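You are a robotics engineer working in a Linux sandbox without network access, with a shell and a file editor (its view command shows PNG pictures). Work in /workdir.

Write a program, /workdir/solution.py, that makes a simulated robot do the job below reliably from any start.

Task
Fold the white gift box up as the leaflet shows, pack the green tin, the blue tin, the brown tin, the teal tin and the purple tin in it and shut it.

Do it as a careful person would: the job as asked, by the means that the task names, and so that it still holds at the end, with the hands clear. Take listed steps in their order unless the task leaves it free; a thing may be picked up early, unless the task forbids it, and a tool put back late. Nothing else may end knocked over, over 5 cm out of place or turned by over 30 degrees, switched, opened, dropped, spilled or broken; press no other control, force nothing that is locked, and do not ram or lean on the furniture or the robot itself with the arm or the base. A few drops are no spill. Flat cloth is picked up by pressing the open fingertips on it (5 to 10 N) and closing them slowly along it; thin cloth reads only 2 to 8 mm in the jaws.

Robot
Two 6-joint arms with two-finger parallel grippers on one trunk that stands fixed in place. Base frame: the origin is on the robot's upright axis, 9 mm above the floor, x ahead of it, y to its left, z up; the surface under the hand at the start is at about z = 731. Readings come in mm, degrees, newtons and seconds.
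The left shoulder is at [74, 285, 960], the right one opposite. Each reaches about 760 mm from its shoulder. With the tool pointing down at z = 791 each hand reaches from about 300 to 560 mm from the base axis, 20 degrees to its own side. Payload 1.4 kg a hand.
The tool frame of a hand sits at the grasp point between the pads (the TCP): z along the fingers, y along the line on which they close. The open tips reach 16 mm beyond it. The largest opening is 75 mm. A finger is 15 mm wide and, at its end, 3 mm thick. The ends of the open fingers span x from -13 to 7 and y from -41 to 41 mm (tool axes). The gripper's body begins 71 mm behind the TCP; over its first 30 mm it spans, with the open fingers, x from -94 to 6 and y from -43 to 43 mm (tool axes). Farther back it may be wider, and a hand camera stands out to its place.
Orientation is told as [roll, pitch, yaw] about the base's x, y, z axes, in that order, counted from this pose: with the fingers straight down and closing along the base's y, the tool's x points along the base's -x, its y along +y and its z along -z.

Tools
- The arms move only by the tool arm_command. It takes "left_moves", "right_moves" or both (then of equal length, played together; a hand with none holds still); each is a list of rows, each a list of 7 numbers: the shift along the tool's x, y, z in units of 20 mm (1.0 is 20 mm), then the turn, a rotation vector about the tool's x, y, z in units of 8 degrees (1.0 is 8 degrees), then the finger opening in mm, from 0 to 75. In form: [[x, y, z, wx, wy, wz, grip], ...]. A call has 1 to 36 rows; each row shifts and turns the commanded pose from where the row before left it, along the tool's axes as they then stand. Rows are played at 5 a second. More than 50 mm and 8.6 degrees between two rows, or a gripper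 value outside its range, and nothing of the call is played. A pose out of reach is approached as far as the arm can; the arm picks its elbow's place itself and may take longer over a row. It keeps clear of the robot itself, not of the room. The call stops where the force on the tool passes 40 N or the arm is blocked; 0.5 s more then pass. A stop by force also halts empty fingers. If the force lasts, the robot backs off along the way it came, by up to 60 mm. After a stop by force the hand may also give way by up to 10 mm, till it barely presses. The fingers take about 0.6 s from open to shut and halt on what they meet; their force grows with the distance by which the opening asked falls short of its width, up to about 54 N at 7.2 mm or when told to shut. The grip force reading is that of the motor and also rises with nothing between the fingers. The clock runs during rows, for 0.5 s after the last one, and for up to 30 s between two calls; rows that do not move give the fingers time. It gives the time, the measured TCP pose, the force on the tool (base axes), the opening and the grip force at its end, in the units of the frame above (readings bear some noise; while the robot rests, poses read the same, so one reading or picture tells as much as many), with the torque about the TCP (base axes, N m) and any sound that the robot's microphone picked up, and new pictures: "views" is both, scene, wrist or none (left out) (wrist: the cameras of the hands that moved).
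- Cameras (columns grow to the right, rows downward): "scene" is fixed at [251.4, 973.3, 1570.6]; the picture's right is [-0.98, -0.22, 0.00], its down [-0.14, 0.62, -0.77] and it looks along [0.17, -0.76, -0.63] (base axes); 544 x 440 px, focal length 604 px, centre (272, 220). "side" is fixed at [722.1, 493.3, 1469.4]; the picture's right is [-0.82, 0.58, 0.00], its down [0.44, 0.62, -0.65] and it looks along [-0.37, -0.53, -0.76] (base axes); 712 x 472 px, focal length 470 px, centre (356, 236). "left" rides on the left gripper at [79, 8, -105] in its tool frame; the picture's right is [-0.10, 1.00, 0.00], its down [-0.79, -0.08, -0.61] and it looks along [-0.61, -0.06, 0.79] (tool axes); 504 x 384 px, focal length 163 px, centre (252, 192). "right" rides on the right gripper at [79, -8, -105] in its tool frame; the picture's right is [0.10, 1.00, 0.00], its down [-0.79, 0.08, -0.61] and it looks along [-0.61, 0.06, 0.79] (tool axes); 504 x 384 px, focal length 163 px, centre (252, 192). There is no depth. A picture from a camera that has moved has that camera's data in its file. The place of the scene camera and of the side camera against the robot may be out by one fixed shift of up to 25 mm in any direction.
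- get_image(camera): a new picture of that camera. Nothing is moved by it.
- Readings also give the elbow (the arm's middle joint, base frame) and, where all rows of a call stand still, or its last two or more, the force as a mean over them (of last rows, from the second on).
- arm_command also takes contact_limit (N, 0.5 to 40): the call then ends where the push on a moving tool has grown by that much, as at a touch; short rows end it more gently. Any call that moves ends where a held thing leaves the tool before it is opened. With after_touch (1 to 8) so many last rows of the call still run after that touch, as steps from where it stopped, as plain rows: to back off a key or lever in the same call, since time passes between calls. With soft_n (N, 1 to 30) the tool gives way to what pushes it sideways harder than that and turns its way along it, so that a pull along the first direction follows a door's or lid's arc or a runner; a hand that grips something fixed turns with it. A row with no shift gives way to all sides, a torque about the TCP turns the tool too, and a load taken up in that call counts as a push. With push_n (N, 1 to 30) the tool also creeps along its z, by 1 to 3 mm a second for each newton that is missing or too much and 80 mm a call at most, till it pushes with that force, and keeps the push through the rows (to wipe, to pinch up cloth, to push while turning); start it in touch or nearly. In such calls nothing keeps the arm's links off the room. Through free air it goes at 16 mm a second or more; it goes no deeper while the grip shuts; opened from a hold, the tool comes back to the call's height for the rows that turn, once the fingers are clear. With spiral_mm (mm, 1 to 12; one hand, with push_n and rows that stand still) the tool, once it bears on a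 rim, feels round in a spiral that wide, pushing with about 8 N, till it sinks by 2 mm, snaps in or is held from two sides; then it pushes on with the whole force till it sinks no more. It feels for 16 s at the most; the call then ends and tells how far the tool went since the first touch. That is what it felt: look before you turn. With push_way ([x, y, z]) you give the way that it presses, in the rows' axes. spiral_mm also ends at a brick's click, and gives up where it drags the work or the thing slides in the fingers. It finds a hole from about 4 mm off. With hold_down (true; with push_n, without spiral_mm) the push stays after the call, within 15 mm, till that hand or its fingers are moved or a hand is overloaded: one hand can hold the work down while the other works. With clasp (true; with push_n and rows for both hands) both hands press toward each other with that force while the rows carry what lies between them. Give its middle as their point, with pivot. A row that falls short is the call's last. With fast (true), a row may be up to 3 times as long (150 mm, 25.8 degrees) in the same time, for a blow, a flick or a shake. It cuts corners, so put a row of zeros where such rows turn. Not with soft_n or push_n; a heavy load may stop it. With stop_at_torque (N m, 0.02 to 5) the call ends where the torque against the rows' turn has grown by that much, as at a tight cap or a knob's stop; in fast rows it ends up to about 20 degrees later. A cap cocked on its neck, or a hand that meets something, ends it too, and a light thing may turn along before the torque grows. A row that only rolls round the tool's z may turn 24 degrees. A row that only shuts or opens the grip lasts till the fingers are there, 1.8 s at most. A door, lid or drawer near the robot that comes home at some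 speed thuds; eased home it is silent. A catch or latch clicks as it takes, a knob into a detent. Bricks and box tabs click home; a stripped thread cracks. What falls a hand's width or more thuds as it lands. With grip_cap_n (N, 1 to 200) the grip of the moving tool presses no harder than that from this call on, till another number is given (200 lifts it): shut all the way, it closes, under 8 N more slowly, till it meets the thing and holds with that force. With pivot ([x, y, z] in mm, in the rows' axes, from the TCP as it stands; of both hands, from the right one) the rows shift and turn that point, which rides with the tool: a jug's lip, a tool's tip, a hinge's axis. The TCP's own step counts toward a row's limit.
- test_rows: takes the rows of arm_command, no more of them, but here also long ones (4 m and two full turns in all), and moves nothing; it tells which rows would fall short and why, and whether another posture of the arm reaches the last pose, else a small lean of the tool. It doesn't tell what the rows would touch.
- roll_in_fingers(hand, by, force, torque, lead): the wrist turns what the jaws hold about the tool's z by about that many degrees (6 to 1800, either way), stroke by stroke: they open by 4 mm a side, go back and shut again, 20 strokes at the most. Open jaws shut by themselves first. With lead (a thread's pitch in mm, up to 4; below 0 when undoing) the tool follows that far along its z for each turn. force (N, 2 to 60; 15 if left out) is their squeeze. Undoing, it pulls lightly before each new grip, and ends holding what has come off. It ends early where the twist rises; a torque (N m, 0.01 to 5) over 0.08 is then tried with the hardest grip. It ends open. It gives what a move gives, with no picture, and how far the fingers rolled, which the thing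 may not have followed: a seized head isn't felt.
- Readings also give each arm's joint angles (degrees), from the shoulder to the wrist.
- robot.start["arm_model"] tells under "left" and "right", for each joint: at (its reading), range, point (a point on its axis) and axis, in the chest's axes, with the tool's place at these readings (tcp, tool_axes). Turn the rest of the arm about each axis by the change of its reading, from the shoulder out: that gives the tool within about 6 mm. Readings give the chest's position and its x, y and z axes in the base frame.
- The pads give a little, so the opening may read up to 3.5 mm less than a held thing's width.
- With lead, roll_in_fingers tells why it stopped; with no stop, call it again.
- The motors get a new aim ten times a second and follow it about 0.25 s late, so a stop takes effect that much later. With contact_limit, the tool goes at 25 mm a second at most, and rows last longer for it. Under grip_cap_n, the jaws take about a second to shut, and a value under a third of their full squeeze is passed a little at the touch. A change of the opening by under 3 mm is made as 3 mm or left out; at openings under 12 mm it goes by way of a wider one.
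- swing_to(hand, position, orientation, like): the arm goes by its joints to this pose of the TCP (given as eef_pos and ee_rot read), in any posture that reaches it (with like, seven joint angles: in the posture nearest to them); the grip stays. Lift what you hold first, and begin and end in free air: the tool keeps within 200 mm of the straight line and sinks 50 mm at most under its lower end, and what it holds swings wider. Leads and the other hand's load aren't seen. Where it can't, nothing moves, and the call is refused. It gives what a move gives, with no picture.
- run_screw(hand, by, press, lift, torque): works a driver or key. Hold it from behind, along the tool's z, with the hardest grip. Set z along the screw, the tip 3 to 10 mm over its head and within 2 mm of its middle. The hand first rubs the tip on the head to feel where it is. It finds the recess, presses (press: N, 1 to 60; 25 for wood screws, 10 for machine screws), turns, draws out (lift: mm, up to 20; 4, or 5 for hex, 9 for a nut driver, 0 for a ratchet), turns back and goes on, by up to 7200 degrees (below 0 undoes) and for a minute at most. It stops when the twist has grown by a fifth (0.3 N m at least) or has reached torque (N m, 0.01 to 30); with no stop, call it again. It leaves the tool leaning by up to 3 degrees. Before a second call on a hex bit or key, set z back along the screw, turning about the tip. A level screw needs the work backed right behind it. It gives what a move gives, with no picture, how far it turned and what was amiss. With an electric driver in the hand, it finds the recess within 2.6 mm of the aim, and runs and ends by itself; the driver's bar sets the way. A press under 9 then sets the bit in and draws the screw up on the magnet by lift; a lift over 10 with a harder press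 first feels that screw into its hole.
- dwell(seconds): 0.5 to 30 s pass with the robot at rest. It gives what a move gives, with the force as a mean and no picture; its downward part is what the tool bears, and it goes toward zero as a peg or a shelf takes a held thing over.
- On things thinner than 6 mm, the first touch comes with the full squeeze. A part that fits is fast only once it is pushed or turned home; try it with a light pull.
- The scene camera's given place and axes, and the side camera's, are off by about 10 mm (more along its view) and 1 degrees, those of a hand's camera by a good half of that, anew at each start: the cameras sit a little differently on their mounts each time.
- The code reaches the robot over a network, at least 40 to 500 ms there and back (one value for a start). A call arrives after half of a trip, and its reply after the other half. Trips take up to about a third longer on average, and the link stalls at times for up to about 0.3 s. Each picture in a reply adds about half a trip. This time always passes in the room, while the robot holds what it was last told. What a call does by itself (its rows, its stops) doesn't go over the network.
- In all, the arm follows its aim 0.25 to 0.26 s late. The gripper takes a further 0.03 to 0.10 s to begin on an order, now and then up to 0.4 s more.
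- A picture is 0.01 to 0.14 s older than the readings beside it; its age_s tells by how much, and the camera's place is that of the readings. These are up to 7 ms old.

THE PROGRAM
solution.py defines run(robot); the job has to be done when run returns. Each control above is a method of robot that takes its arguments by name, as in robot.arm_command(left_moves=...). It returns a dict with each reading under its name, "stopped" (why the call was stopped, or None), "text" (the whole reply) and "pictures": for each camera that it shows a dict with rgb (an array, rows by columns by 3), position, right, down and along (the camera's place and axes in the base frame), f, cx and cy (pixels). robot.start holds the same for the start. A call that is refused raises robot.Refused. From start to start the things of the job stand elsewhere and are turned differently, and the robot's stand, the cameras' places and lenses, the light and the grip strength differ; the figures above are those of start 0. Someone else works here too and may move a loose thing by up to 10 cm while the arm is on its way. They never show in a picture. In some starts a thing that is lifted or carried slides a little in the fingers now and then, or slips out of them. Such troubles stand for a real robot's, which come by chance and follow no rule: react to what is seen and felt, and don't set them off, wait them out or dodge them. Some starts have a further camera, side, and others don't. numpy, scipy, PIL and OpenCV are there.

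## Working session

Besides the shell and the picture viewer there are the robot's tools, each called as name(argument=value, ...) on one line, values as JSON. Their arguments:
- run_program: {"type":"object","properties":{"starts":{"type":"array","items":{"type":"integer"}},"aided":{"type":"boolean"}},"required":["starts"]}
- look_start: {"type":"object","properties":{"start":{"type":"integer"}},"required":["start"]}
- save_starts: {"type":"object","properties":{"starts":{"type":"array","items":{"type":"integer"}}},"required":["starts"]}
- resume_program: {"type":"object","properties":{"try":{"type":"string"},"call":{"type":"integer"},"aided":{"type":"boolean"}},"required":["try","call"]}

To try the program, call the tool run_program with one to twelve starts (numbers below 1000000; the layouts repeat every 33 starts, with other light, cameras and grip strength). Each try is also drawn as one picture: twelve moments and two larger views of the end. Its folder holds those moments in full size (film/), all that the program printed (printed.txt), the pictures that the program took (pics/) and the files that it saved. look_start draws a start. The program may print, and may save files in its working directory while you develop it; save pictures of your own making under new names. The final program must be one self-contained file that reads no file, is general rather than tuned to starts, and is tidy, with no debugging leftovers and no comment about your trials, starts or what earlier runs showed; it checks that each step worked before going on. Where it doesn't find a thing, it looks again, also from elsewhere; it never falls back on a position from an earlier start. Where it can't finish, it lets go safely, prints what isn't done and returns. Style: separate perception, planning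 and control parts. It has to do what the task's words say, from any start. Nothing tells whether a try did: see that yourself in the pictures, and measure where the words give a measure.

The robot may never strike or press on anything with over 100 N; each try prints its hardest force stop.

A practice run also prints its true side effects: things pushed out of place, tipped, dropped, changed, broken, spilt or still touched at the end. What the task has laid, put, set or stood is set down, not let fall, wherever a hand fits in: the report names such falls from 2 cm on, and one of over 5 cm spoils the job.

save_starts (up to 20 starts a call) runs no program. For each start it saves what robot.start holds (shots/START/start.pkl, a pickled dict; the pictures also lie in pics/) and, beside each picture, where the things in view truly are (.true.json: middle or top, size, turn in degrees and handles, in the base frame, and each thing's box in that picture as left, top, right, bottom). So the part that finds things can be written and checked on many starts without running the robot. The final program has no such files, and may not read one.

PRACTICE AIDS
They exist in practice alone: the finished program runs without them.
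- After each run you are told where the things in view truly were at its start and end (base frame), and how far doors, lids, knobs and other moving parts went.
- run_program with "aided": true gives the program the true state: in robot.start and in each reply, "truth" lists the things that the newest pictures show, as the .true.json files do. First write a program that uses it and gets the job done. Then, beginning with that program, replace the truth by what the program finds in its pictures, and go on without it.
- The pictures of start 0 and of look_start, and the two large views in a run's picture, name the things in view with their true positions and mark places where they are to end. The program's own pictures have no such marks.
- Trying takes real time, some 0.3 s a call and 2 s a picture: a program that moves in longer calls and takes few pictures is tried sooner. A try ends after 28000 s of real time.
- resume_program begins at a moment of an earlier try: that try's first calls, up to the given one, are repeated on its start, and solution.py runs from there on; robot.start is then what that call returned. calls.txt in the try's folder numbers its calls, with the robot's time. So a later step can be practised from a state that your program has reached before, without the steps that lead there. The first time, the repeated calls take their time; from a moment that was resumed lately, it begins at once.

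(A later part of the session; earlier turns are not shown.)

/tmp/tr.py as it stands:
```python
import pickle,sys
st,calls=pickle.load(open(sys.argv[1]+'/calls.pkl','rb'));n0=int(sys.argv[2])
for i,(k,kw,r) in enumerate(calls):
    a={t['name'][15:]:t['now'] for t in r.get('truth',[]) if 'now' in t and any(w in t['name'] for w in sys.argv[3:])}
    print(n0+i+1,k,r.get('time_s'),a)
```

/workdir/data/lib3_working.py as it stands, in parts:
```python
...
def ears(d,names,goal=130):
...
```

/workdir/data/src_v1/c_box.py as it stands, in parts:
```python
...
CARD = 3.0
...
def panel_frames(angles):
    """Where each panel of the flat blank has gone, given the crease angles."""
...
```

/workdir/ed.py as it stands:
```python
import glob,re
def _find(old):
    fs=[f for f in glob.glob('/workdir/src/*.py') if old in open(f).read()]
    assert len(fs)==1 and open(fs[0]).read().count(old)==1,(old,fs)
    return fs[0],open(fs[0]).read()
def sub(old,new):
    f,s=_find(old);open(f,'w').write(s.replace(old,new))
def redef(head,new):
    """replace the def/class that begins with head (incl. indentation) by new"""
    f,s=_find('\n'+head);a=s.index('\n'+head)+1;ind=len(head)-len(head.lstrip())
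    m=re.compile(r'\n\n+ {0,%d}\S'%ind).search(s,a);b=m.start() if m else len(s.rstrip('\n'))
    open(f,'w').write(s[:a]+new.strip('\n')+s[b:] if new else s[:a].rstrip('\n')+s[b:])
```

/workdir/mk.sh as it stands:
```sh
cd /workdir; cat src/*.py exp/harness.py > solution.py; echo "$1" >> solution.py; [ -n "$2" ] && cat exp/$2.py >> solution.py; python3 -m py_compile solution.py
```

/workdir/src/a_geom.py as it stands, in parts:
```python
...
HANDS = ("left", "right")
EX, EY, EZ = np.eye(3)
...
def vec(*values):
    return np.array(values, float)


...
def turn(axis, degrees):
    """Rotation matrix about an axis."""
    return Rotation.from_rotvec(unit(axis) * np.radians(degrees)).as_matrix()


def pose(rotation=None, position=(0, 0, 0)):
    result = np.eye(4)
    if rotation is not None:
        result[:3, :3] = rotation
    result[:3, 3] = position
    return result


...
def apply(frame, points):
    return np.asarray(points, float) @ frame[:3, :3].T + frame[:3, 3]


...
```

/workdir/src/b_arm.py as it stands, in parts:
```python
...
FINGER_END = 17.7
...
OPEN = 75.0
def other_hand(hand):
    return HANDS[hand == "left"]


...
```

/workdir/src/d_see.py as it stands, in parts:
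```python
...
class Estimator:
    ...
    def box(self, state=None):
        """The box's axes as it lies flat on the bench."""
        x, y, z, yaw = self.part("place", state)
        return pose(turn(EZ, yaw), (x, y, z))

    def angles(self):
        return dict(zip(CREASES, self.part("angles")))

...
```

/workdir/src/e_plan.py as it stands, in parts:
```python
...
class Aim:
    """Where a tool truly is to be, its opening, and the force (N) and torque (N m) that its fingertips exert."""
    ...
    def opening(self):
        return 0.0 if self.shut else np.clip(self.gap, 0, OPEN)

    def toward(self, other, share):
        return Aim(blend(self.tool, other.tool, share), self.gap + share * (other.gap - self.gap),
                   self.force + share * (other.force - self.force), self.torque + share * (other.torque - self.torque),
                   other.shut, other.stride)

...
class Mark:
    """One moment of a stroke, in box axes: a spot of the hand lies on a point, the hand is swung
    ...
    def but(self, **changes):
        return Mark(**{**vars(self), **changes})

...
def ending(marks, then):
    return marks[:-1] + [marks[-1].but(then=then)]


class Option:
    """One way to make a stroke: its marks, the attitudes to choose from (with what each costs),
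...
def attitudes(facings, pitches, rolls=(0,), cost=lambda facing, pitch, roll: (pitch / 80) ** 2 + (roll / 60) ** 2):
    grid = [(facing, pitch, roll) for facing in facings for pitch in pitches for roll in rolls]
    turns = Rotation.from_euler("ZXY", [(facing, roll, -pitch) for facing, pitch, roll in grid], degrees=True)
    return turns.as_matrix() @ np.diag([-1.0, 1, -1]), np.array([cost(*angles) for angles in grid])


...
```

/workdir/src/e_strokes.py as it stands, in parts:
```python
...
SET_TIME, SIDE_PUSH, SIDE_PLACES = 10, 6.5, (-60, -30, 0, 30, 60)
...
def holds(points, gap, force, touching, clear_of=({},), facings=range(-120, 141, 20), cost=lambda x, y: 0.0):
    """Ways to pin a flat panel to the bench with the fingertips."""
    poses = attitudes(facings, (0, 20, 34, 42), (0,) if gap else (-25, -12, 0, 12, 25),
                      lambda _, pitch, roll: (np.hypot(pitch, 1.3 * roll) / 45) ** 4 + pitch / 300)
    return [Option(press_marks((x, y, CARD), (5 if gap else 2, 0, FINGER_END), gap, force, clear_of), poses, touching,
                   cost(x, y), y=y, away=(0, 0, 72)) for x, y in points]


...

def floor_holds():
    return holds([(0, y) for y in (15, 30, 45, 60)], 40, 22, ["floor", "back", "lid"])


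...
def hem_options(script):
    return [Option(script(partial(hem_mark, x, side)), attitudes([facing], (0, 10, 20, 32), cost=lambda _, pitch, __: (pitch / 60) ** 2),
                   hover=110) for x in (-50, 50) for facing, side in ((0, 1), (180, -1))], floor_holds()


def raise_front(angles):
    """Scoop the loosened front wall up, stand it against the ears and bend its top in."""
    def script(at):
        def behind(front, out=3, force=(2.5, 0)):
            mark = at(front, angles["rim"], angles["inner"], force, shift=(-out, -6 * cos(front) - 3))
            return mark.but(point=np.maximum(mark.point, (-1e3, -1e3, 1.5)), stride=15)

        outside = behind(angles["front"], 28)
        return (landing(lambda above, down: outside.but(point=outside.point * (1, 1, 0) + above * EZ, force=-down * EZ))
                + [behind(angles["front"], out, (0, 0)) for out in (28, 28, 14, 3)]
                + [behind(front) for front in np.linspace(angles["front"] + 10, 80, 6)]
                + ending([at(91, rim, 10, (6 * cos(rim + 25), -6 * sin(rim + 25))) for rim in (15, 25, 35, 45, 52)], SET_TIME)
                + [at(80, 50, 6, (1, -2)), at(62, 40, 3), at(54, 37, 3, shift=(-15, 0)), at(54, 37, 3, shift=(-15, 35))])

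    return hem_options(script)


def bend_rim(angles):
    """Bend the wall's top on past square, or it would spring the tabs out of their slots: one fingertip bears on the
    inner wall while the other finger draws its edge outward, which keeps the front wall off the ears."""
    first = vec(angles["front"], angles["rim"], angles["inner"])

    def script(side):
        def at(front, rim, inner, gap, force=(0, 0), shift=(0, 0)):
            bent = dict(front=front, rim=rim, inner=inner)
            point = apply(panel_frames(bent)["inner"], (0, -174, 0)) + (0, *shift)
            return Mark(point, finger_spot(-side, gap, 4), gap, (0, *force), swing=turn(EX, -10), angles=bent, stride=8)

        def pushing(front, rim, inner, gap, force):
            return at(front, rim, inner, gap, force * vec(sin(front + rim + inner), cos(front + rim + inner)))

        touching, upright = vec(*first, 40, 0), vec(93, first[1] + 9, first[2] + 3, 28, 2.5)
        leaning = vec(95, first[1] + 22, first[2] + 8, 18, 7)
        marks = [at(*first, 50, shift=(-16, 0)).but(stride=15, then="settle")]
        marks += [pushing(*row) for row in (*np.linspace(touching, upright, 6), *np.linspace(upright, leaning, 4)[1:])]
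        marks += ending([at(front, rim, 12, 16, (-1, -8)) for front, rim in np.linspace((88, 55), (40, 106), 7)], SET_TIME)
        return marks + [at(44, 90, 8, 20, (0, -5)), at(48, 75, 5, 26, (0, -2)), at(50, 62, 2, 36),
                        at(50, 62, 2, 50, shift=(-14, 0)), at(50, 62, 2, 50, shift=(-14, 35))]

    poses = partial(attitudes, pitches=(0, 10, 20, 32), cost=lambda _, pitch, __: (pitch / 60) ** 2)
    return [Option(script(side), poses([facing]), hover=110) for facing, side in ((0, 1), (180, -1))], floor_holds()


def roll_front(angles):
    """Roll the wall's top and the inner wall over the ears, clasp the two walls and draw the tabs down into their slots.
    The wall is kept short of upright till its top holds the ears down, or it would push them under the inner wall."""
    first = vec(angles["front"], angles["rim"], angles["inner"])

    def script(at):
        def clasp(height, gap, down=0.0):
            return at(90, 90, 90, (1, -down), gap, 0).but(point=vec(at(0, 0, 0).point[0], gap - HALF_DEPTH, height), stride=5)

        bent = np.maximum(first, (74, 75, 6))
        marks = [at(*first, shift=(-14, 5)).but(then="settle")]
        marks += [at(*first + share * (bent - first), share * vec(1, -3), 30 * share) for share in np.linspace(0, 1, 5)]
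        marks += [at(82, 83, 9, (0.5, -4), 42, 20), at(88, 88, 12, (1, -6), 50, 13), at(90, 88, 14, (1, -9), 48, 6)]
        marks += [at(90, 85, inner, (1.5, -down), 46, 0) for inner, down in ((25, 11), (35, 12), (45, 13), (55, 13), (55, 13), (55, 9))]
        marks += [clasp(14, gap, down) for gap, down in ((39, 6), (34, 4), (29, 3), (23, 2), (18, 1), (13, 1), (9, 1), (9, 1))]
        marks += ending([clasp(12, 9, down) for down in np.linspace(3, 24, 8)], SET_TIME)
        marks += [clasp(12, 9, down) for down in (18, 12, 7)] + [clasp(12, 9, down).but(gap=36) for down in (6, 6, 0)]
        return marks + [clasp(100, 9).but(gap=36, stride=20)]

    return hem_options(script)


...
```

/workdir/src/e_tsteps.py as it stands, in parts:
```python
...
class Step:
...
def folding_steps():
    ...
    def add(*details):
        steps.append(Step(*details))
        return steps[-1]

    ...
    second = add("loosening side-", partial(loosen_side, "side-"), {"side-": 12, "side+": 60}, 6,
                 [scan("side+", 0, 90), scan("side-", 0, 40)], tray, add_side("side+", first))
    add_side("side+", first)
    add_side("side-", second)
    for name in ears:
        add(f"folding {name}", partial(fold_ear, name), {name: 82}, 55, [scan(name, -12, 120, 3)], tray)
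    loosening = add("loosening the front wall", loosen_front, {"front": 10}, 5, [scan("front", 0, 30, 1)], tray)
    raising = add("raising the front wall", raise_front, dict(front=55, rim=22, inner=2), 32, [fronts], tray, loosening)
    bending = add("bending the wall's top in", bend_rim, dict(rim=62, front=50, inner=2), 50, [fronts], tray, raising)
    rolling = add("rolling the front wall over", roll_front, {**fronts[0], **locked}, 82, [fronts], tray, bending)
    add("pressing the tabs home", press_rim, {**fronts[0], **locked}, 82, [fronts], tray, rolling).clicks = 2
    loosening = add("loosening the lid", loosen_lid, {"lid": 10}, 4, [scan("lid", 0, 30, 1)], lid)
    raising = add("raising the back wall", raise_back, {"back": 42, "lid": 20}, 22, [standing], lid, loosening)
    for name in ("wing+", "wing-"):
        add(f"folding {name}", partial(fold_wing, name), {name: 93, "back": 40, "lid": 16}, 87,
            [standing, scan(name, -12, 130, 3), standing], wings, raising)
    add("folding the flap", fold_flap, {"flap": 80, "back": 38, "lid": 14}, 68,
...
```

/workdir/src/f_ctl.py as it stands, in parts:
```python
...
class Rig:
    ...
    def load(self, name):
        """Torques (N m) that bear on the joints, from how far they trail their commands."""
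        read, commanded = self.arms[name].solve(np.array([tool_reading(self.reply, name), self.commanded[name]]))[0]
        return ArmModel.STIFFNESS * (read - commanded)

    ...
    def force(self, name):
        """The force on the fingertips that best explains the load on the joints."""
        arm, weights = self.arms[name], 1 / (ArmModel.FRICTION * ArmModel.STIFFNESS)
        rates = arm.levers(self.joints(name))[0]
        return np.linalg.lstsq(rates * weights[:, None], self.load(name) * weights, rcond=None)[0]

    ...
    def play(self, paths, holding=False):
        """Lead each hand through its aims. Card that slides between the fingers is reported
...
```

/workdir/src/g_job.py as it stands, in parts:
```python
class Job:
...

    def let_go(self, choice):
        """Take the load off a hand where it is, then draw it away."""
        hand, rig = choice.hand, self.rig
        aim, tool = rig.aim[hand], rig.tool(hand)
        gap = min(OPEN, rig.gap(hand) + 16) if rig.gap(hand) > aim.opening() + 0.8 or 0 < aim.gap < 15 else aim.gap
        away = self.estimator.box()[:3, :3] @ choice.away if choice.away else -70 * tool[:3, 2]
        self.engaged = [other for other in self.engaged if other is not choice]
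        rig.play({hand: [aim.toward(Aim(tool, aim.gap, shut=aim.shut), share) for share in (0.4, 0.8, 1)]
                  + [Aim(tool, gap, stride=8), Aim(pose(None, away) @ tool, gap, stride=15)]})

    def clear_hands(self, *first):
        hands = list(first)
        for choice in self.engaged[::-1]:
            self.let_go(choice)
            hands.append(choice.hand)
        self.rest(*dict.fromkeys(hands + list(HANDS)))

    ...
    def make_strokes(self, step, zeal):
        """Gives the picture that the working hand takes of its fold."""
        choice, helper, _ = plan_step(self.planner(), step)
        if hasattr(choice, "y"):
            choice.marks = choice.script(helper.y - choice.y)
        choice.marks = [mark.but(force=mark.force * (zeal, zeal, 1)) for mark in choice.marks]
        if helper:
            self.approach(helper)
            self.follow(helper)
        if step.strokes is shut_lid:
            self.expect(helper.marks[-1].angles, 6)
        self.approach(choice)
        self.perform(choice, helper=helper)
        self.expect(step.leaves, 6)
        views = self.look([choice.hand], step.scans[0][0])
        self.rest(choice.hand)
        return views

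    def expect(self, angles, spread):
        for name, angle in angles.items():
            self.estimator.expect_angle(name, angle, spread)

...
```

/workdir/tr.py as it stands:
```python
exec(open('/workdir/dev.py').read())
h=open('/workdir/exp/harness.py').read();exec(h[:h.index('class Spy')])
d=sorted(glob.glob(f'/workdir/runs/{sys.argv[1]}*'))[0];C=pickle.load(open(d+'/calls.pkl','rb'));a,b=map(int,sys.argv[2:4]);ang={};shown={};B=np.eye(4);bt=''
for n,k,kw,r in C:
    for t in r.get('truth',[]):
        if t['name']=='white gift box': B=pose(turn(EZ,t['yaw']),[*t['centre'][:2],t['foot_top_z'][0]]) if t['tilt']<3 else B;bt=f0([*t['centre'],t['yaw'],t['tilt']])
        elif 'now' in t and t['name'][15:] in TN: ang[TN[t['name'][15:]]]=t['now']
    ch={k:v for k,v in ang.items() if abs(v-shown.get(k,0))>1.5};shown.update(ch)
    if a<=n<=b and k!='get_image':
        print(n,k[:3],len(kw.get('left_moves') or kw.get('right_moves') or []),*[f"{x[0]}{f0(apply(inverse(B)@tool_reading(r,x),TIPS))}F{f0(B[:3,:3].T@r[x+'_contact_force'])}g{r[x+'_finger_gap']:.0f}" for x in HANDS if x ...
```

```bash
cd /workdir && grep -v '^ *\.$' runs/086_start1/printed.txt | cut -c1-170
```

```text
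12 rolling the front wall over #478
    l[0 60](40,-0,0) #481  -0.0
       490 [-129 95] [-129 95] F[-0 0 -1] front=50 front ear-=82 rim=58 side-=75 front ear+=81 side+=75 back ear-=83 back ear+=83
       492 [-129 75] [-129 75] F[-0 0 -1]
       494 [-132 72] [-132 72] F[-0 -0 0]
       496 [-133 72] [-133 72] F[-0 -1 0]
       498 [-132 75] [-132 75] F[-0 -0 0]
       500 [-116 72] [-112 73] F[-0 0 -1] front=53
       502 [-109 64] [-95 71] F[-0 1 -3] front=62 rim=67 inner=2
       504 [-103 54] [-79 66] F[-0 1 -3] front=71 front ear-=88 rim=73 inner=4
       506 [-101 46] [-63 61] F[0 2 -9] front=83 front ear-=106 side-=77 side+=76
       508 [-96 48] [-51 51] F[0 1 -18] front=93 front ear-=120 rim=70 inner=14 side-=84 side+=84
       510 [-96 44] [-51 49] F[1 2 -26] rim=64 inner=25
       512 [-97 43] [-51 48] F[1 2 -20]
       514 [-96 45] [-55 46] F[0 3 -20] rim=60 inner=33 side-=85 side+=86
       516 [-94 46] [-66 47] F[1 3 -17] rim=68 inner=24
       518 [-91 48] [-77 48] F[1 3 -15] front ear-=117 rim=75 inner=16 side-=87 side+=87
       520 [-91 48] [-80 48] F[1 3 -18]
       522 [-90 47] [-79 48] F[1 3 -26] rim=78 inner=12
       524 [-92 42] [-82 43] F[1 3 -33]
       526 [-92 42] [-82 43] F[1 3 -36]
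       529 [-90 47] [-80 48] F[1 3 -21] front ear-=116 inner=10
       531 [-93 48] [-70 49] F[1 2 -21] front=88 front ear-=106 rim=80
       533 [-99 47] [-63 49] F[1 2 -21] front=79 front ear-=97 rim=82 inner=17
       535 [-102 47] [-65 49] F[1 0 -7]
       537 [-107 82] [-71 83] F[-0 -0 1] front=55 front ear-=83 rim=58 inner=14 side-=82 side+=76
       539 [-107 100] [-71 101] F[-0 0 -0]
    r[-50 -130](-0,-0,0) #488 
  check #550 box[379 86 730 2] err[-10 8 -1 1] side+=77/76 side-=83/82 front ear+=85/81 front ear-=88/82 front=51/55 rim=47/58 inner=31/14
    l[0 60](40,-0,0) #553  0.2
       562 [-120 94] [-120 94] F[1 1 -3]
       564 [-119 73] [-119 73] F[1 1 -3]
       566 [-105 61] [-98 64] F[0 1 -2] front=58 rim=64
       568 [-102 49] [-75 61] F[2 3 -7] front=75 rim=70 front ear+=98
       570 [-110 46] [-61 58] F[3 4 -14] front=63 rim=77 inner=12 front ear+=86
       572 [-143 8] [-96 3] F[-2 4 -5] front=5 inner=15 front ear+=78
       574 [-142 8] [-95 3] F[-1 4 -12]
       576 [-143 9] [-101 4] F[-0 5 -6]
       578 [-143 9] [-109 5] F[0 6 -5] rim=83 front ear+=68
       580 [-142 10] [-121 6] F[1 6 -4] rim=85 front ear+=54
       582 [-143 9] [-133 8] F[1 7 -3] inner=7 front ear+=44
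       584 [-142 9] [-133 7] F[0 6 -8] rim=80 inner=11
       586 [-142 7] [-132 5] F[-1 5 -15] front=3 front ear+=41 side+=77
       588 [-141 6] [-131 5] F[-1 4 -23] inner=13
       591 [-143 6] [-133 4] F[0 6 -9] front=1 inner=15
       593 [-145 6] [-123 3] F[0 5 -7] rim=75 inner=17 front ear+=50 side+=75
       595 [-146 7] [-111 4] F[0 5 -6] rim=73 front ear+=61
       597 [-138 22] [-102 19] F[0 4 1] front=22 rim=69 inner=14
       599 [-106 82] [-70 83] F[-0 0 1] front=26 rim=58 front ear+=68 side+=72
       601 [-105 99] [-69 100] F[-1 0 2]
    r[50 -118](-0,20,0) #560 
  check #612 box[378 87 730 2] err[-11 8 -1 1] side+=74/72 side-=82/81 front ear+=91/68 front ear-=88/82 front=30/26 rim=1/58 inner=71/14
END 194s cpu 8s calls 612 views 14 every row is in reach
```

```bash
cd /workdir && sed -n '/^def twist_marks/,/^def push_lid/p' src/e_strokes.py
```

```text
def twist_marks(name, angles, point, first, goal, rise, torque, way_in, ignoring=None):
    """Pinch a panel of the lid and turn it about its crease, while the lid comes up by `rise` degrees."""
    def at(angle, risen=0.0, gap=CARD, out=0.0, lag=0.0, twisting=0.0):
        bent = {"back": angles["back"] + 0.4 * risen, "lid": angles["lid"] + 0.6 * risen, name: angle - lag}
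        axes = panel_frames({**bent, name: angle})[name][:3, :3]
        return Mark(apply(panel_frames(bent)[name], point), (0, 0, FINGER_END + out), gap, swing=axes, shut=gap == CARD,
                    angles={**bent, **(ignoring or {})}, torque=twisting * axes @ PANELS[name].axis, stride=12)

    ahead, rest = first - angles[name], 0.6 * goal
    return ([at(first, gap=60, out=way_in, lag=ahead), at(first, gap=60, lag=ahead).but(then="settle")]
            + [at(first, gap=CARD + 45 * share, lag=ahead * share) for share in np.linspace(1, 0.1, 6)]
            + ending([at(first)] * 2, "gripped")
            + ending([at(*row, twisting=torque) for row in np.linspace((first, 0), (goal, rise), 20)], SET_TIME)
            + [at(*row) for row in np.linspace((goal, rise), (rest, 0), 8)]
            + [at(rest, gap=24), at(rest, gap=24, out=way_in + 5)])


def pinch_attitudes(ways_in, inward, cost):
    """Hands that come along these ways in a panel's plane with their cameras toward `inward`."""
    turns = [np.column_stack([x, np.cross(z, x), z]) for z in ways_in for x in (np.cross(EZ, z), np.cross(z, EZ))
             if x @ inward > -0.6]
    return np.array(turns), np.array([cost(axes[:, 2]) for axes in turns])


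def fold_wing(name, angles, goal=158):
    outward = np.cross(EZ, PANELS[name].axis)
    poses = pinch_attitudes([-cos(slant) * EY - sin(slant) * outward for slant in range(10, 41, 5)], -outward,
                            lambda z: (z @ outward + 0.47) ** 2 * 5)
    point = (WING_HINGE + 25) * outward + vec(0, LID_HINGE + 150, CARD / 2)
    return [Option(twist_marks(name, angles, point, angles[name] + ahead, goal, rise, 0.2, 75, {"flap": -40}), poses,
                   cost=ahead / 100 + 0.2 * (rise == 0)) for ahead in (0, 25, 50) for rise in (0, 15, 30)], tray_holds(15)


def fold_flap(angles, goal=135):
    options = []
    for end, ahead, rise in product((-1, 0, 1), (0, 20, 40, 55), (-5, -18)):
        slants = range(10, 61, 10) if end else range(50, 131, 10)
        poses = pinch_attitudes([-cos(slant) * (end or 1) * EX - sin(slant) * EY for slant in slants], -EY, lambda z: 0)
        point = vec(48 * end, FLAP_HINGE + (18 if end else 12), CARD / 2)
        options.append(Option(twist_marks("flap", angles, point, angles["flap"] + ahead, goal, rise, 0.1, 45), poses,
                              cost=ahead / 100 + 0.6 * abs(end)))
    return options, tray_holds(15)


def push_lid(angles):
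```

```bash
cd /workdir && python3 - <<'E'
exec(open('/workdir/ed.py').read())
sub('''def roll_front(angles):''','''def bend_inner(angles):
    """Pinch the inner wall and bend it in, with the front wall drawn clear of the ears, so that it will hook over them."""
    first, bent, rest = vec(angles["front"], angles["rim"], angles["inner"]), vec(25, 44, 62), vec(48, 24, 34)

    def at(front, rim, inner, gap=CARD, out=0.0, load=0.0):
        now = dict(front=front, rim=rim, inner=inner)
        return Mark(apply(panel_frames(now)["inner"], (0, -166, CARD / 2)), (4, 0, FINGER_END + out), gap, load * vec(0, -2, -7),
                    swing=turn(EX, 90 - front - rim - inner), torque=-0.15 * load * EX, angles=now, shut=gap == CARD, stride=12)

    marks = ([at(*first, 50, 35), at(*first, 50).but(then="settle")] + [at(*first, gap) for gap in (30, 15, 8)]
             + ending([at(*first)] * 2, "gripped")
             + ending([at(*first + share * (bent - first), load=min(1, 3 * share)) for share in np.linspace(0, 1, 12)], SET_TIME)
             + [at(*rest + share * (bent - rest), load=share) for share in np.linspace(1, 0, 6)] + [at(*rest, 30), at(*rest, 30, 45)])
    return [Option(marks, attitudes((0, 180), (0, 10, 20, 32), cost=lambda _, pitch, __: (pitch / 60) ** 2))], floor_holds(160)


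def roll_front(angles):''')
redef('def floor_holds','''def floor_holds(farthest=60):
    return holds([(0, y) for y in (15, 30, 45, 60, 115, 160) if y <= farthest], 40, 22, ["floor", "back", "lid"])''')
s=open('src/e_strokes.py').read()
a=s.index("        bent = np.maximum(first, (74, 75, 6))");b=s.index("        marks += ending([clasp(12, 9, down) for down in np.linspace(3, 24, 8)]")
s=s[:a]+'''        bent = vec(87, first[1] + 7, first[2] + 6)
        marks = [at(*first, shift=(-14, 5)).but(then="settle")]
        marks += [at(*first + share * (bent - first), share * vec(1, -1.5), 30 * share) for share in np.linspace(0, 1, 5)]
        marks += ending([at(89, rim, max(inner, bent[2]), (-out, -down), gap, lean) for rim, inner, out, down, gap, lean in
                         ((40, 47, 0, 4.5, 42, 18), (47, 55, 1, 6.5, 48, 11), (60, 55, 1, 7, 48, 4), (75, 55, 1, 7.5, 46, 0),
                          (90, 55, 1, 8, 44, 0), (90, 58, 0, 9, 42, 0))], SET_TIME)
        marks += [clasp(14, gap, down) for gap, down in ((36, 6), (29, 4), (23, 2), (18, 1), (13, 1), (9, 1), (9, 1))]
'''+s[b:]
open('src/e_strokes.py','w').write(s)
sub('''add("bending the wall's top in", bend_rim, dict(rim=62, front=50, inner=2), 50,''','''add("bending the inner wall in", bend_inner, dict(inner=34, rim=24, front=48), 20,''')
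E
./mk.sh "RESUME=[('081_start1',11)];FINE=3;CHECKS=2"
```

```text
(no output)
```

resume_program(try="081_start1", call=428, aided=true)

```text
start 1: the program ran to its end; ended at 1017 s after 104 calls; force stops 0; side effects: none; picture: runs/087_start1/film.png
truly, at the start (base frame, mm): white gift box middle [359.0, 98.0, 733.0], turned -25.0 degrees; tin middle [361.0, -276.0, 744.0], turned -158.0 degrees; white gift box inside top [360.0, 100.0, 734.0], turned -25.0 degrees; tin middle [504.0, -196.0, 744.0], turned -7.0 degrees; tin middle [434.0, -183.0, 744.0], turned 6.0 degrees; tin middle [253.0, -122.0, 744.0], turned -104.0 degrees; tin middle [656.0, -226.0, 744.0], turned -135.0 degrees; white gift box front wall middle [309.0, -8.0, 733.0], turned to -0.0 degrees (shut 90.0, open 0.0); white gift box left front ear middle [206.0, 38.0, 733.0], turned to -0.0 degrees (shut 90.0, open 0.0); white gift box wall top middle [298.0, -31.0, 733.0], turned to 0.0 degrees (shut 90.0, open 0.0); white gift box inner wall middle [287.0, -53.0, 733.0], turned to 0.0 degrees (shut 90.0, open 0.0); white gift box left side middle [257.0, 147.0, 733.0], turned to 0.0 degrees (shut 90.0, open 0.0); white gift box right front ear middle [410.0, -59.0, 733.0], turned to 0.0 degrees (shut 90.0, open 0.0); white gift box right side middle [462.0, 50.0, 733.0], turned to 0.0 degrees (shut 90.0, open 0.0); white gift box back wall middle [410.0, 205.0, 733.0], turned to 0.0 degrees (shut 90.0, open 0.0); white gift box left back ear middle [308.0, 253.0, 733.0], turned to 0.0 degrees (shut 90.0, open 0.0)
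truly, at the end (base frame, mm): white gift box middle [389.0, 77.0, 733.0], turned 1.0 degrees; tin middle [361.0, -276.0, 744.0], turned -158.0 degrees; white gift box inside top [389.0, 79.0, 734.0], turned 1.0 degrees; tin middle [504.0, -196.0, 744.0], turned -7.0 degrees; tin middle [434.0, -183.0, 744.0], turned 6.0 degrees; tin middle [253.0, -122.0, 744.0], turned -104.0 degrees; tin middle [656.0, -226.0, 744.0], turned -135.0 degrees; white gift box lid flap middle [383.0, 417.0, 735.0], turned to 0.2 degrees (shut 90.0, open 0.0); driftwood stick middle [271.0, -465.0, 740.0], turned -96.0 degrees; driftwood stick middle [391.0, -461.0, 740.0], turned -91.0 degrees; driftwood stick middle [330.0, -483.0, 740.0], turned -95.0 degrees; new spool middle [396.0, 525.0, 751.0], turned 177.0 degrees; white gift box lid middle [385.0, 308.0, 734.0], turned to -1.2 degrees (shut 90.0, open 0.0); white gift box left lid wing middle [281.0, 310.0, 735.0], turned to 1.3 degrees (shut 90.0, open 0.0); drag knob middle [296.0, 530.0, 741.0], turned -93.0 degrees; driftwood stick middle [449.0, -499.0, 740.0], turned -99.0 degrees
truly, parts that move: white gift box front wall turns from 90 (shut) to 0 (open) degrees: -0 at the start, -0 to 55.2 on the way, 35.1 at the end; white gift box left front ear turns from 90 (shut) to 0 (open) degrees: -0 at the start, -0 to 82.5 on the way, 82.4 at the end; white gift box wall top turns from 90 (shut) to 0 (open) degrees: 0 at the start, 0 to 109.8 on the way, 64.8 at the end; white gift box inner wall turns from 90 (shut) to 0 (open) degrees: 0 at the start, -1.1 to 13.8 on the way, 1.5 at the end; white gift box left side turns from 90 (shut) to 0 (open) degrees: 0 at the start, 0 to 72.8 on the way, 72.8 at the end; white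 gift box right front ear turns from 90 (shut) to 0 (open) degrees: 0 at the start, 0 to 81.1 on the way, 81.1 at the end; white gift box right side turns from 90 (shut) to 0 (open) degrees: 0 at the start, 0 to 72.5 on the way, 72.5 at the end; white gift box back wall turns from 90 (shut) to 0 (open) degrees: 0 at the start, 0 to 2.1 on the way, 1.4 at the end
                                                                                                                                                                                                                                                                                                                                                                                                                                                                                                                                                                                                                                                                                                                                                                                                                                                                                                                                                                                                                                                                                                                                                                                                                                                                                                                                                                                                                                                                                                                                                                                                                                                                                                                                                                                                                                                                                                                                                                                                                                                                                                                   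                                                                                                                                                                                                                                                                                                                                                                                                                                                                               .
```

```bash
cd /workdir && grep -v '^ *\.$' runs/087_start1/printed.txt | cut -c1-170
```

```text
11 bending the inner wall in #428
    l[0 160](20,-0,0) #431  -0.5
       440 [-163 82] [-115 95] F[0 0 -1] front=55 front ear-=82 rim=23 side-=73 front ear+=81 side+=72 back ear-=83 back ear+=83
       442 [-155 53] [-107 66] F[0 0 -0]
       444 [-141 56] [-120 62] F[0 0 -0]
       446 [-132 59] [-130 59] F[0 0 -0] front=52
       448 [-132 59] [-130 59] F[0 0 -0]
       450 [-132 55] [-130 55] F[-2 -3 1] front=46 rim=32 inner=6
       452 [-133 48] [-131 48] F[-2 -2 -2] front=34 rim=52 inner=14
       454 [-131 41] [-129 40] F[-2 -2 -3] front=24 rim=78
       456 [-127 31] [-126 30] F[-2 -2 -4] front=14 rim=103
       459 [-128 40] [-126 39] F[-2 -1 -2] front=24 rim=91 inner=6
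       461 [-127 56] [-125 56] F[-0 1 0] front=38 rim=66 inner=2
       463 [-140 62] [-111 53] F[-1 0 1] rim=62
       465 [-130 90] [-101 81] F[-1 0 2]
       467 [-127 98] [-98 90] F[-1 0 3]
    r[0 -131](-0,32,-16) #438 
  check #478 box[379 84 729 2] err[-10 7 -2 1] front=36/38 rim=-1/62 inner=69/2
    l[0 160](20,-0,0) #481  -1.2
       490 [-148 87] [-98 78] F[-0 -0 0]
       492 [-155 55] [-105 46] F[-0 0 0]
       494 [-153 56] [-103 47] F[-1 0 1]
       496 [-152 56] [-102 48] F[-1 0 1]
       498 [-136 55] [-114 51] F[-1 -0 1]
       500 [-127 53] [-125 52] F[-1 0 1] front=40 rim=60 inner=-1
       502 [-127 53] [-125 52] F[-1 0 1]
       504 [-129 46] [-127 46] F[-2 -1 0] front=33 rim=69 inner=2
       506 [-131 38] [-129 37] F[-3 -2 -2] front=21 rim=87 inner=5
       508 [-129 34] [-127 33] F[-3 -2 -3] front=17 rim=98
       510 [-126 29] [-125 28] F[-2 -2 -3] front=13 rim=110 inner=8
       513 [-127 39] [-126 38] F[-1 -1 -2] front=24 rim=92 inner=6
       515 [-126 57] [-124 56] F[-1 0 1] front=35 rim=67 inner=2 back=2
       517 [-138 61] [-110 53] F[-1 0 1] rim=65
       519 [-129 90] [-100 81] F[-1 0 2]
       521 [-125 99] [-96 91] F[-1 0 2]
    r[0 -127](-0,32,-16) #488 
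  check #532 box[378 84 729 2] err[-11 7 -2 1] front=39/35 rim=-1/65 inner=69/2
END 171s cpu 9s calls 532 views 14 every row is in reach
```

```bash
cd /workdir && python3 - <<'E'
exec(open('/workdir/ed.py').read())
sub("load * vec(0, -2, -7),","load * vec(0, -7, -2.5),")
sub("vec(25, 44, 62), vec(48, 24, 34)","vec(25, 38, 60), vec(45, 24, 34)")
E
./mk.sh "RESUME=[('081_start1',11)];FINE=3;CHECKS=2"
```

```text
(no output)
```

resume_program(try="081_start1", call=428, aided=true)

```text
start 1: the program ran to its end; ended at 1055 s after 133 calls; force stops 1, the hardest at 98 N; side effects: none; picture: runs/088_start1/film.png
truly, at the start (base frame, mm): white gift box middle [359.0, 98.0, 733.0], turned -25.0 degrees; tin middle [361.0, -276.0, 744.0], turned -158.0 degrees; white gift box inside top [360.0, 100.0, 734.0], turned -25.0 degrees; tin middle [504.0, -196.0, 744.0], turned -7.0 degrees; tin middle [434.0, -183.0, 744.0], turned 6.0 degrees; tin middle [253.0, -122.0, 744.0], turned -104.0 degrees; tin middle [656.0, -226.0, 744.0], turned -135.0 degrees; white gift box front wall middle [309.0, -8.0, 733.0], turned to -0.0 degrees (shut 90.0, open 0.0); white gift box left front ear middle [206.0, 38.0, 733.0], turned to -0.0 degrees (shut 90.0, open 0.0); white gift box wall top middle [298.0, -31.0, 733.0], turned to 0.0 degrees (shut 90.0, open 0.0); white gift box inner wall middle [287.0, -53.0, 733.0], turned to 0.0 degrees (shut 90.0, open 0.0); white gift box left side middle [257.0, 147.0, 733.0], turned to 0.0 degrees (shut 90.0, open 0.0); white gift box right front ear middle [410.0, -59.0, 733.0], turned to 0.0 degrees (shut 90.0, open 0.0); white gift box right side middle [462.0, 50.0, 733.0], turned to 0.0 degrees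 (shut 90.0, open 0.0); white gift box back wall middle [410.0, 205.0, 733.0], turned to 0.0 degrees (shut 90.0, open 0.0); white gift box left back ear middle [308.0, 253.0, 733.0], turned to 0.0 degrees (shut 90.0, open 0.0)
truly, at the end (base frame, mm): white gift box middle [387.0, 81.0, 733.0], turned 0.0 degrees; tin middle [361.0, -276.0, 744.0], turned -158.0 degrees; white gift box inside top [387.0, 83.0, 734.0], turned 0.0 degrees; tin middle [504.0, -196.0, 744.0], turned -7.0 degrees; tin middle [434.0, -183.0, 744.0], turned 6.0 degrees; tin middle [253.0, -122.0, 744.0], turned -104.0 degrees; tin middle [656.0, -226.0, 744.0], turned -135.0 degrees; white gift box lid flap middle [388.0, 421.0, 735.0], turned to 0.1 degrees (shut 90.0, open 0.0); driftwood stick middle [271.0, -465.0, 740.0], turned -96.0 degrees; driftwood stick middle [330.0, -483.0, 740.0], turned -95.0 degrees; driftwood stick middle [391.0, -461.0, 740.0], turned -91.0 degrees; new spool middle [396.0, 525.0, 751.0], turned 177.0 degrees; white gift box lid middle [388.0, 312.0, 734.0], turned to -1.3 degrees (shut 90.0, open 0.0); white gift box left lid wing middle [284.0, 316.0, 735.0], turned to 1.3 degrees (shut 90.0, open 0.0); drag knob middle [296.0, 530.0, 741.0], turned -93.0 degrees; driftwood stick middle [449.0, -499.0, 740.0], turned -99.0 degrees
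truly, parts that move: white gift box front wall turns from 90 (shut) to 0 (open) degrees: -0 at the start, -0 to 94.1 on the way, 52.6 at the end; white gift box left front ear turns from 90 (shut) to 0 (open) degrees: -0 at the start, -0 to 108.1 on the way, 82.5 at the end; white gift box wall top turns from 90 (shut) to 0 (open) degrees: 0 at the start, 0 to 53.2 on the way, 14.2 at the end; white gift box inner wall turns from 90 (shut) to 0 (open) degrees: 0 at the start, 0 to 126.1 on the way, 75.2 at the end; white gift box left side turns from 90 (shut) to 0 (open) degrees: 0 at the start, 0 to 88.5 on the way, 81.8 at the end; white gift box right front ear turns from 90 (shut) to 0 (open) degrees: 0 at the start, 0 to 81.1 on the way, 81.1 at the end; white gift box right side turns from 90 (shut) to 0 (open) degrees: 0 at the start, 0 to 88.5 on the way, 75.5 at the end; white gift box back wall turns from 90 (shut) to 0 (open) degrees: 0 at the start, 0 to 19 on the way, 1.7 at the end
                                                                                                                                                                                                                                                                                                                                                                                                                                                                                                                                                                                                                                                                                                                                                                                                                                                                                                                                                                                                                                                                                                                                                                                                                                                                                                                                                                                                                                         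                                                                                                                                                                                                                                                                                                                                                                                                                                                                                                                                                                                                                                                                                                                                                                                                                                                                                                                                                                                                                                                                                                                                                         .
```

```bash
cd /workdir && grep -v '^ *\.$' runs/088_start1/printed.txt | cut -c1-170
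```

```text
11 bending the inner wall in #428
    l[0 160](40,-0,0) #431  -0.2
       440 [-164 85] [-116 98] F[0 0 -2] front=55 front ear-=82 rim=23 side-=73 front ear+=81 side+=72 back ear-=83 back ear+=83
       442 [-156 54] [-108 66] F[1 0 -2]
       444 [-153 54] [-105 67] F[0 0 -1]
       446 [-154 54] [-106 67] F[0 -0 -1]
       448 [-153 54] [-105 67] F[-0 -0 -0]
       450 [-141 57] [-119 63] F[0 0 -0]
       452 [-131 60] [-129 60] F[-0 -0 -0] front=51
       454 [-131 60] [-129 60] F[-0 -0 -0]
       456 [-134 55] [-132 55] F[-1 -4 -0] front=42 rim=34 inner=8
       458 [-132 50] [-130 50] F[-1 -8 0] front=34 rim=45 inner=18
       460 [-130 46] [-128 45] F[-0 -7 -1] front=29 rim=46 inner=34
       462 [-129 40] [-127 39] F[-1 -7 -0] front=23 inner=52
       465 [-131 45] [-129 44] F[-0 -4 -1] front=28 rim=36 inner=50
       467 [-126 56] [-124 56] F[-0 0 0] front=44 rim=26 inner=32
       469 [-140 60] [-111 53] F[-0 0 1]
       471 [-132 90] [-103 83] F[-0 0 2]
       473 [-130 100] [-101 93] F[-0 0 2]
    r[0 -131](-0,20,-13) #438 
  check #484 box[379 85 729 2] err[-11 8 -2 1] front=41/44 rim=24/25 inner=34/30
12 rolling the front wall over #484
    l[0 60](40,-0,0) #487  -0.4
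       496 [-148 94] [-148 94] F[-0 1 -3]
       498 [-146 71] [-146 71] F[-0 1 -2]
       500 [-147 71] [-147 71] F[-0 1 -2]
       502 [-146 70] [-146 70] F[-0 0 -1]
       504 [-146 71] [-146 71] F[-0 0 -1]
       506 [-128 71] [-124 73] F[-0 1 -2] front=49
       508 [-115 68] [-101 75] F[-0 1 -2] front=65
       510 [-100 58] [-76 69] F[0 2 -3] front=80 front ear-=86 rim=31 inner=37
       512 [-98 46] [-58 60] F[0 0 -7] front=92 front ear-=104 inner=45 side-=75 side+=75
       514 [-101 49] [-54 55] F[1 -1 -15] front=94 front ear-=108 rim=28 inner=54 side+=77
       516 [-99 47] [-54 51] F[1 -1 -21] inner=60 side-=79 side+=79
       518 [-96 45] [-54 49] F[1 0 -22] rim=30
   !! 521 ['stopped in row 3 (right hand): the held thing left the tool; the commanded pose is now the measured one']
       521 [-98 4] [-65 4] F[0 0 0] front=89 front ear-=89 rim=21 inner=116 side-=85 side+=85
       523 [-98 4] [-65 4] F[-0 0 -2] rim=20 inner=118
       525 [-98 4] [-65 4] F[0 0 -1] rim=18 inner=120
       527 [-99 4] [-66 4] F[0 -0 3] rim=14 inner=124
       529 [-99 3] [-66 4] F[0 -1 4]
       531 [-98 3] [-66 4] F[0 -0 -5]
       533 [-98 3] [-66 4] F[0 -0 -14] side-=86 side+=86
       535 [-98 3] [-66 4] F[0 -0 -20]
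       538 [-99 3] [-68 4] F[-0 -1 -2] inner=126 side-=88 side+=88
       540 [-99 3] [-68 4] F[-0 -1 -1]
       542 [-104 3] [-65 4] F[0 -1 -1] front=80 rim=8 inner=113
       544 [-105 8] [-66 9] F[-0 -2 11] back=2
       546 [-97 50] [-58 51] F[-0 -4 14] front=70 front ear-=87 rim=3 side-=86 side+=86 back=14
       548 [-95 66] [-56 68] F[-0 -4 15] front=64 back=19
    r[-50 -144](-0,-0,0) #494 
   !! 551 ['stopped in row 2 (left hand): the force on the tool passed its limit at 98 N (the readings are from after the ']
rolling the front wall over: stopped in row 2 (left hand): the force on the tool passed its limit at 98 N (the readings are from after the stop); the commanded pose is no
  check #561 box[376 88 730 1] err[-11 7 -1 1] side+=78/76 side-=87/82 front ear+=88/81 front ear-=89/82 front=55/53 rim=49/14 inner=34/75
END 206s cpu 8s calls 561 views 14 every row is in reach
```

```bash
cd /workdir && python3 tr.py 088 548 556 | cut -c1-200; python3 - <<'E'
import pickle
C=pickle.load(open('/workdir/runs/088_start1/calls.pkl','rb'))
import numpy as np
np.set_printoptions(precision=2,suppress=True)
for n,k,kw,r in C:
    if n==551: print(list(kw),np.array(list(kw.values())[0])[:3]);print(r['stopped']);print([ (x,r[x]) for x in r if 'force' in x or 'torque' in x])
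E
```

```text
548 arm 1 l[-0 59 9]F[-2 3 30]g39 r[-42 -71 68]F[2 4 -13]g39 [390 79 764 2 19] back=19 front=64
551 arm 22 r[-40 -87 83]F[0 -0 1]g75 [387 81 733 0 0] back=2 side+=76 side-=82 inner=75 rim=14 front=53 front ear-=82
553 arm 9 l[2 59 69]F[2 -0 -2]g40 [387 81 733 0 0]
555 arm 22 l[-38 326 242]F[1 0 1]g75 [387 81 733 0 0]
['right_moves'] [[-0.15 -1.   -0.24  0.02  0.14 -0.24 55.5 ]
 [-0.22 -0.91 -0.33 -0.01  0.08 -0.23 75.  ]
 [-0.17 -0.75 -0.34 -0.11  0.03 -0.23 75.  ]]
stopped in row 2 (left hand): the force on the tool passed its limit at 98 N (the readings are from after the stop); the commanded pose is now the measured one
[('left_contact_force', [0.0, -0.6, 1.2]), ('left_wrist_torque', [-0.02, 0.05, -0.01]), ('left_grip_force', 0.0), ('right_contact_force', [0.5, -0.5, 0.6]), ('right_wrist_torque', [0.01, -0.02, 0.02]), ('right_grip_force', 0.1)]
```

```bash
cd /workdir && python3 - <<'E'
exec(open('/workdir/ed.py').read())
redef('def bend_rim','')
redef('def bend_inner','''def bend_rim(angles):
    """Pinch the inner wall and turn it in with the front wall drawn clear of the ears. That bends the wall's top
    past square, without which it would spring the tabs out of their slots."""
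    first, bent, rest = vec(angles["front"], angles["rim"], angles["inner"]), vec(22, 103, 10), vec(42, 62, 2)

    def at(front, rim, inner, gap=CARD, out=0.0, load=0.0):
        now = dict(front=front, rim=rim, inner=inner)
        return Mark(apply(panel_frames(now)["inner"], (0, -166, CARD / 2)), (4, 0, FINGER_END + out), gap, load * vec(0, -1, -4.5),
                    swing=turn(EX, 90 - front - rim - inner), torque=-0.15 * load * EX, angles=now, shut=gap == CARD, stride=12)

    marks = ([at(*first, 50, 35), at(*first, 50).but(then="settle")] + [at(*first, gap) for gap in (30, 15, 8)]
             + ending([at(*first)] * 2, "gripped")
             + ending([at(*first + share * (bent - first), load=min(1, 3 * share)) for share in np.linspace(0, 1, 12)], SET_TIME)
             + [at(*rest + share * (bent - rest), load=share) for share in np.linspace(1, 0, 6)] + [at(*rest, 30), at(*rest, 30, 45)])
    return [Option(marks, attitudes((0, 180), (0, 10, 20, 32), cost=lambda _, pitch, __: (pitch / 60) ** 2))], floor_holds(160)''')
s=open('src/e_strokes.py').read()
a=s.index("        bent = vec(87, first[1] + 7");b=s.index("    return hem_options(script)\n\n\ndef press_rim")
s=s[:a]+'''        bent = np.maximum(first, (72, 74, 5))
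        marks = [at(*first, gap=30, shift=(-14, 5)).but(then="settle")]
        marks += [at(*first + share * (bent - first), share * vec(1, -2.5), 30 + 28 * share) for share in np.linspace(0, 1, 5)]
        marks += [at(77, 84, 8, (0, -5), 60), at(80, 92, 10, (0, -7), 60, 20).but(then=1)]
        marks += [at(90, rim, inner, (push, -down), gap, lean) for rim, inner, push, down, gap, lean in
                  ((88, 10, 3, 7, 52, 14), (85, 8, 6, 6, 44, 12), (72, 4, 7, 2, 42, 20), (64, 3, 7, 0, 42, 27), (64, 3, 7, 0, 42, 27),
                   (76, 6, 7, 3, 43, 20), (88, 12, 5, 7, 45, 12), (88, 25, 3, 8, 46, 6), (88, 40, 2.5, 9, 44, 0), (88, 55, 2.5, 9, 41, 0))]
        marks += [clasp(14, gap, down) for gap, down in ((37, 7), (33, 5), (28, 3), (23, 2), (18, 1), (13, 1), (9, 1), (9, 1))]
        marks += ending([clasp(12, 9, down) for down in np.linspace(3, 18, 6)], SET_TIME)
        marks += [clasp(12, 9, down) for down in (12, 8, 5)] + [clasp(12, 9, down).but(gap=gap) for gap, down in ((20, 4), (60, 0))]
        return marks + [clasp(100, 9).but(gap=60, stride=20)]

'''+s[b:]
open('src/e_strokes.py','w').write(s)
sub('''add("bending the inner wall in", bend_inner, dict(inner=34, rim=24, front=48), 20,''','''add("bending the wall's top in", bend_rim, dict(rim=62, front=42, inner=2), 50,''')
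redef('    def let_go','''    def unload(self, hand):
        """Take the load off a hand where it is."""
        aim = self.rig.aim[hand]
        if aim.force.any():
            idle = Aim(self.rig.tool(hand), aim.gap, shut=aim.shut)
            self.rig.play({hand: [aim.toward(idle, share) for share in (0.4, 0.8, 1)]})

    def let_go(self, choice):
        hand, rig = choice.hand, self.rig
        self.unload(hand)
        aim, tool = rig.aim[hand], rig.tool(hand)
        gap = min(OPEN, rig.gap(hand) + 16) if rig.gap(hand) > aim.opening() + 0.8 or 0 < aim.gap < 15 else aim.gap
        away = self.estimator.box()[:3, :3] @ choice.away if choice.away else -70 * tool[:3, 2]
        self.engaged = [other for other in self.engaged if other is not choice]
        rig.play({hand: [Aim(tool, aim.gap, shut=aim.shut), Aim(tool, gap, stride=8), Aim(pose(None, away) @ tool, gap, stride=15)]})''')
sub('''        hands = list(first)
        for choice in self.engaged[::-1]:
            self.let_go(choice)
            hands.append(choice.hand)
        self.rest(*dict.fromkeys(hands + list(HANDS)))''','''        engaged = self.engaged[::-1]
        for choice in engaged:
            self.unload(choice.hand)
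        for choice in engaged:
            self.let_go(choice)
        self.rest(*dict.fromkeys([*first, *(choice.hand for choice in engaged), *HANDS]))''')
sub('''        self.expect(step.leaves, 6)
        views =''','''        self.expect(step.leaves, 6)
        self.unload(other_hand(choice.hand))
        views =''')
E
./mk.sh "RESUME=[('081_start1',11)];FINE=3;CHECKS=2"
```

```text
(no output)
```

resume_program(try="081_start1", call=428, aided=true)

```text
start 1: the program ran to its end; ended at 1044 s after 131 calls; force stops 0; side effects: none; picture: runs/089_start1/film.png
truly, at the start (base frame, mm): white gift box middle [359.0, 98.0, 733.0], turned -25.0 degrees; tin middle [361.0, -276.0, 744.0], turned -158.0 degrees; white gift box inside top [360.0, 100.0, 734.0], turned -25.0 degrees; tin middle [504.0, -196.0, 744.0], turned -7.0 degrees; tin middle [434.0, -183.0, 744.0], turned 6.0 degrees; tin middle [253.0, -122.0, 744.0], turned -104.0 degrees; tin middle [656.0, -226.0, 744.0], turned -135.0 degrees; white gift box front wall middle [309.0, -8.0, 733.0], turned to -0.0 degrees (shut 90.0, open 0.0); white gift box left front ear middle [206.0, 38.0, 733.0], turned to -0.0 degrees (shut 90.0, open 0.0); white gift box wall top middle [298.0, -31.0, 733.0], turned to 0.0 degrees (shut 90.0, open 0.0); white gift box inner wall middle [287.0, -53.0, 733.0], turned to 0.0 degrees (shut 90.0, open 0.0); white gift box left side middle [257.0, 147.0, 733.0], turned to 0.0 degrees (shut 90.0, open 0.0); white gift box right front ear middle [410.0, -59.0, 733.0], turned to 0.0 degrees (shut 90.0, open 0.0); white gift box right side middle [462.0, 50.0, 733.0], turned to 0.0 degrees (shut 90.0, open 0.0); white gift box back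 wall middle [410.0, 205.0, 733.0], turned to 0.0 degrees (shut 90.0, open 0.0); white gift box left back ear middle [308.0, 253.0, 733.0], turned to 0.0 degrees (shut 90.0, open 0.0)
truly, at the end (base frame, mm): white gift box middle [389.0, 78.0, 733.0], turned 1.0 degrees; tin middle [361.0, -276.0, 744.0], turned -158.0 degrees; white gift box inside top [389.0, 79.0, 734.0], turned 1.0 degrees; tin middle [504.0, -196.0, 744.0], turned -7.0 degrees; tin middle [434.0, -183.0, 744.0], turned 6.0 degrees; tin middle [253.0, -122.0, 744.0], turned -104.0 degrees; tin middle [656.0, -226.0, 744.0], turned -135.0 degrees; white gift box lid flap middle [382.0, 417.0, 733.0], turned to 0.1 degrees (shut 90.0, open 0.0); driftwood stick middle [271.0, -465.0, 740.0], turned -96.0 degrees; driftwood stick middle [391.0, -461.0, 740.0], turned -91.0 degrees; driftwood stick middle [330.0, -483.0, 740.0], turned -95.0 degrees; new spool middle [396.0, 525.0, 751.0], turned 177.0 degrees; white gift box lid middle [384.0, 309.0, 733.0], turned to -0.5 degrees (shut 90.0, open 0.0); white gift box left lid wing middle [280.0, 310.0, 733.0], turned to 1.3 degrees (shut 90.0, open 0.0); drag knob middle [296.0, 530.0, 741.0], turned -93.0 degrees; driftwood stick middle [449.0, -499.0, 740.0], turned -99.0 degrees
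truly, parts that move: white gift box front wall turns from 90 (shut) to 0 (open) degrees: -0 at the start, -0 to 91.9 on the way, 89.6 at the end; white gift box left front ear turns from 90 (shut) to 0 (open) degrees: -0 at the start, -0 to 89.8 on the way, 89.6 at the end; white gift box wall top turns from 90 (shut) to 0 (open) degrees: 0 at the start, 0 to 102 on the way, 70.1 at the end; white gift box inner wall turns from 90 (shut) to 0 (open) degrees: 0 at the start, -0.8 to 108.4 on the way, 107.2 at the end; white gift box left side turns from 90 (shut) to 0 (open) degrees: 0 at the start, 0 to 91.8 on the way, 88.1 at the end; white gift box right front ear turns from 90 (shut) to 0 (open) degrees: 0 at the start, 0 to 130.3 on the way, 89.5 at the end; white gift box right side turns from 90 (shut) to 0 (open) degrees: 0 at the start, 0 to 92.2 on the way, 88.1 at the end; white gift box back wall turns from 90 (shut) to 0 (open) degrees: 0 at the start, 0 to 0.9 on the way, 0.4 at the end
                                                                                                                                                                                                                                                                                                                                                                                                                                                                                                                                                                                                                                                                                                                                                                                                                                                                                                                                                                                                                                                                                                                                                                                                                                                                                                                                                                                                                                     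                                                                                                                                                                                                                                                                                                                                                                                                                                                                                                                                                                                                                                                                                                                                                                                                                                                                                                                                                                                                                                                                                                                                                             .
```

```bash
cd /workdir && grep -v '^ *\.$' runs/089_start1/printed.txt | cut -c1-170 | grep -v '\]$'
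```

```text
11 bending the wall's top in #428
    l[0 160](20,-0,0) #431  -0.6
       440 [-163 82] [-115 95] F[0 0 -1] front=55 front ear-=82 rim=23 side-=73 front ear+=81 side+=72 back ear-=83 back ear+=83
       448 [-131 61] [-129 61] F[-0 -0 0] rim=21
       452 [-130 58] [-128 58] F[-2 -2 1] front=50 rim=30 inner=5
       454 [-128 53] [-126 53] F[-2 -2 -1] front=40 rim=49 inner=12
       456 [-125 46] [-124 45] F[-1 -1 -3] front=32 rim=74
       458 [-122 37] [-120 36] F[-1 -1 -3] front=23 rim=101
       461 [-124 44] [-122 43] F[-1 -0 -2] front=29 rim=89 inner=6
       463 [-125 55] [-123 54] F[-0 1 -0] front=43 rim=62 inner=2
       465 [-137 60] [-109 51] F[-0 0 -0] rim=60
    r[0 -131](-0,32,-16) #438 
  check #482 box[379 85 730 2] err[-10 8 -1 1] front=47/43 rim=26/60 inner=36/2
12 rolling the front wall over #482
    l[0 60](40,-0,0) #485  -0.7
       504 [-141 55] [-107 71] F[0 0 -1] front=52 rim=63
       506 [-128 38] [-76 63] F[0 1 -3] front=70 rim=77 inner=3 front ear+=93
       508 [-114 28] [-57 51] F[2 0 -11] front=88 rim=79 inner=5 side-=82 front ear+=123 side+=81
       511 [-96 36] [-54 47] F[1 5 -8] front=92 rim=81 side-=87 front ear+=130 side+=86
       513 [-97 36] [-59 55] F[-1 5 4] rim=72 inner=3 front ear+=113 side+=81
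       515 [-97 38] [-58 52] F[0 7 -4] rim=74
       517 [-97 34] [-51 43] F[1 3 -9] rim=83 inner=10 side-=89 front ear+=116 side+=90
       519 [-94 35] [-51 39] F[4 2 -16] rim=79 inner=22 side-=91 side+=92
       521 [-93 36] [-53 37] F[4 2 -16] rim=74 inner=32 front ear+=114
       523 [-95 35] [-69 36] F[4 2 -10] rim=52 inner=72 front ear+=106
       525 [-96 33] [-86 33] F[3 2 -9] front=90 front ear-=90 rim=70 inner=106 front ear+=90 side+=88
       529 [-95 19] [-85 19] F[1 1 -18] inner=107
       542 [-115 27] [-55 29] F[-1 -1 3] side-=88
    r[50 -129](-0,20,0) #492 
  check #559 box[379 84 729 2] err[-10 6 -2 1] side+=90/88 side-=87/88 front ear+=95/90 front ear-=84/90 front=33/90 rim=53/70 inner=72/107
END 176s cpu 9s calls 559 views 14 every row is in reach
```

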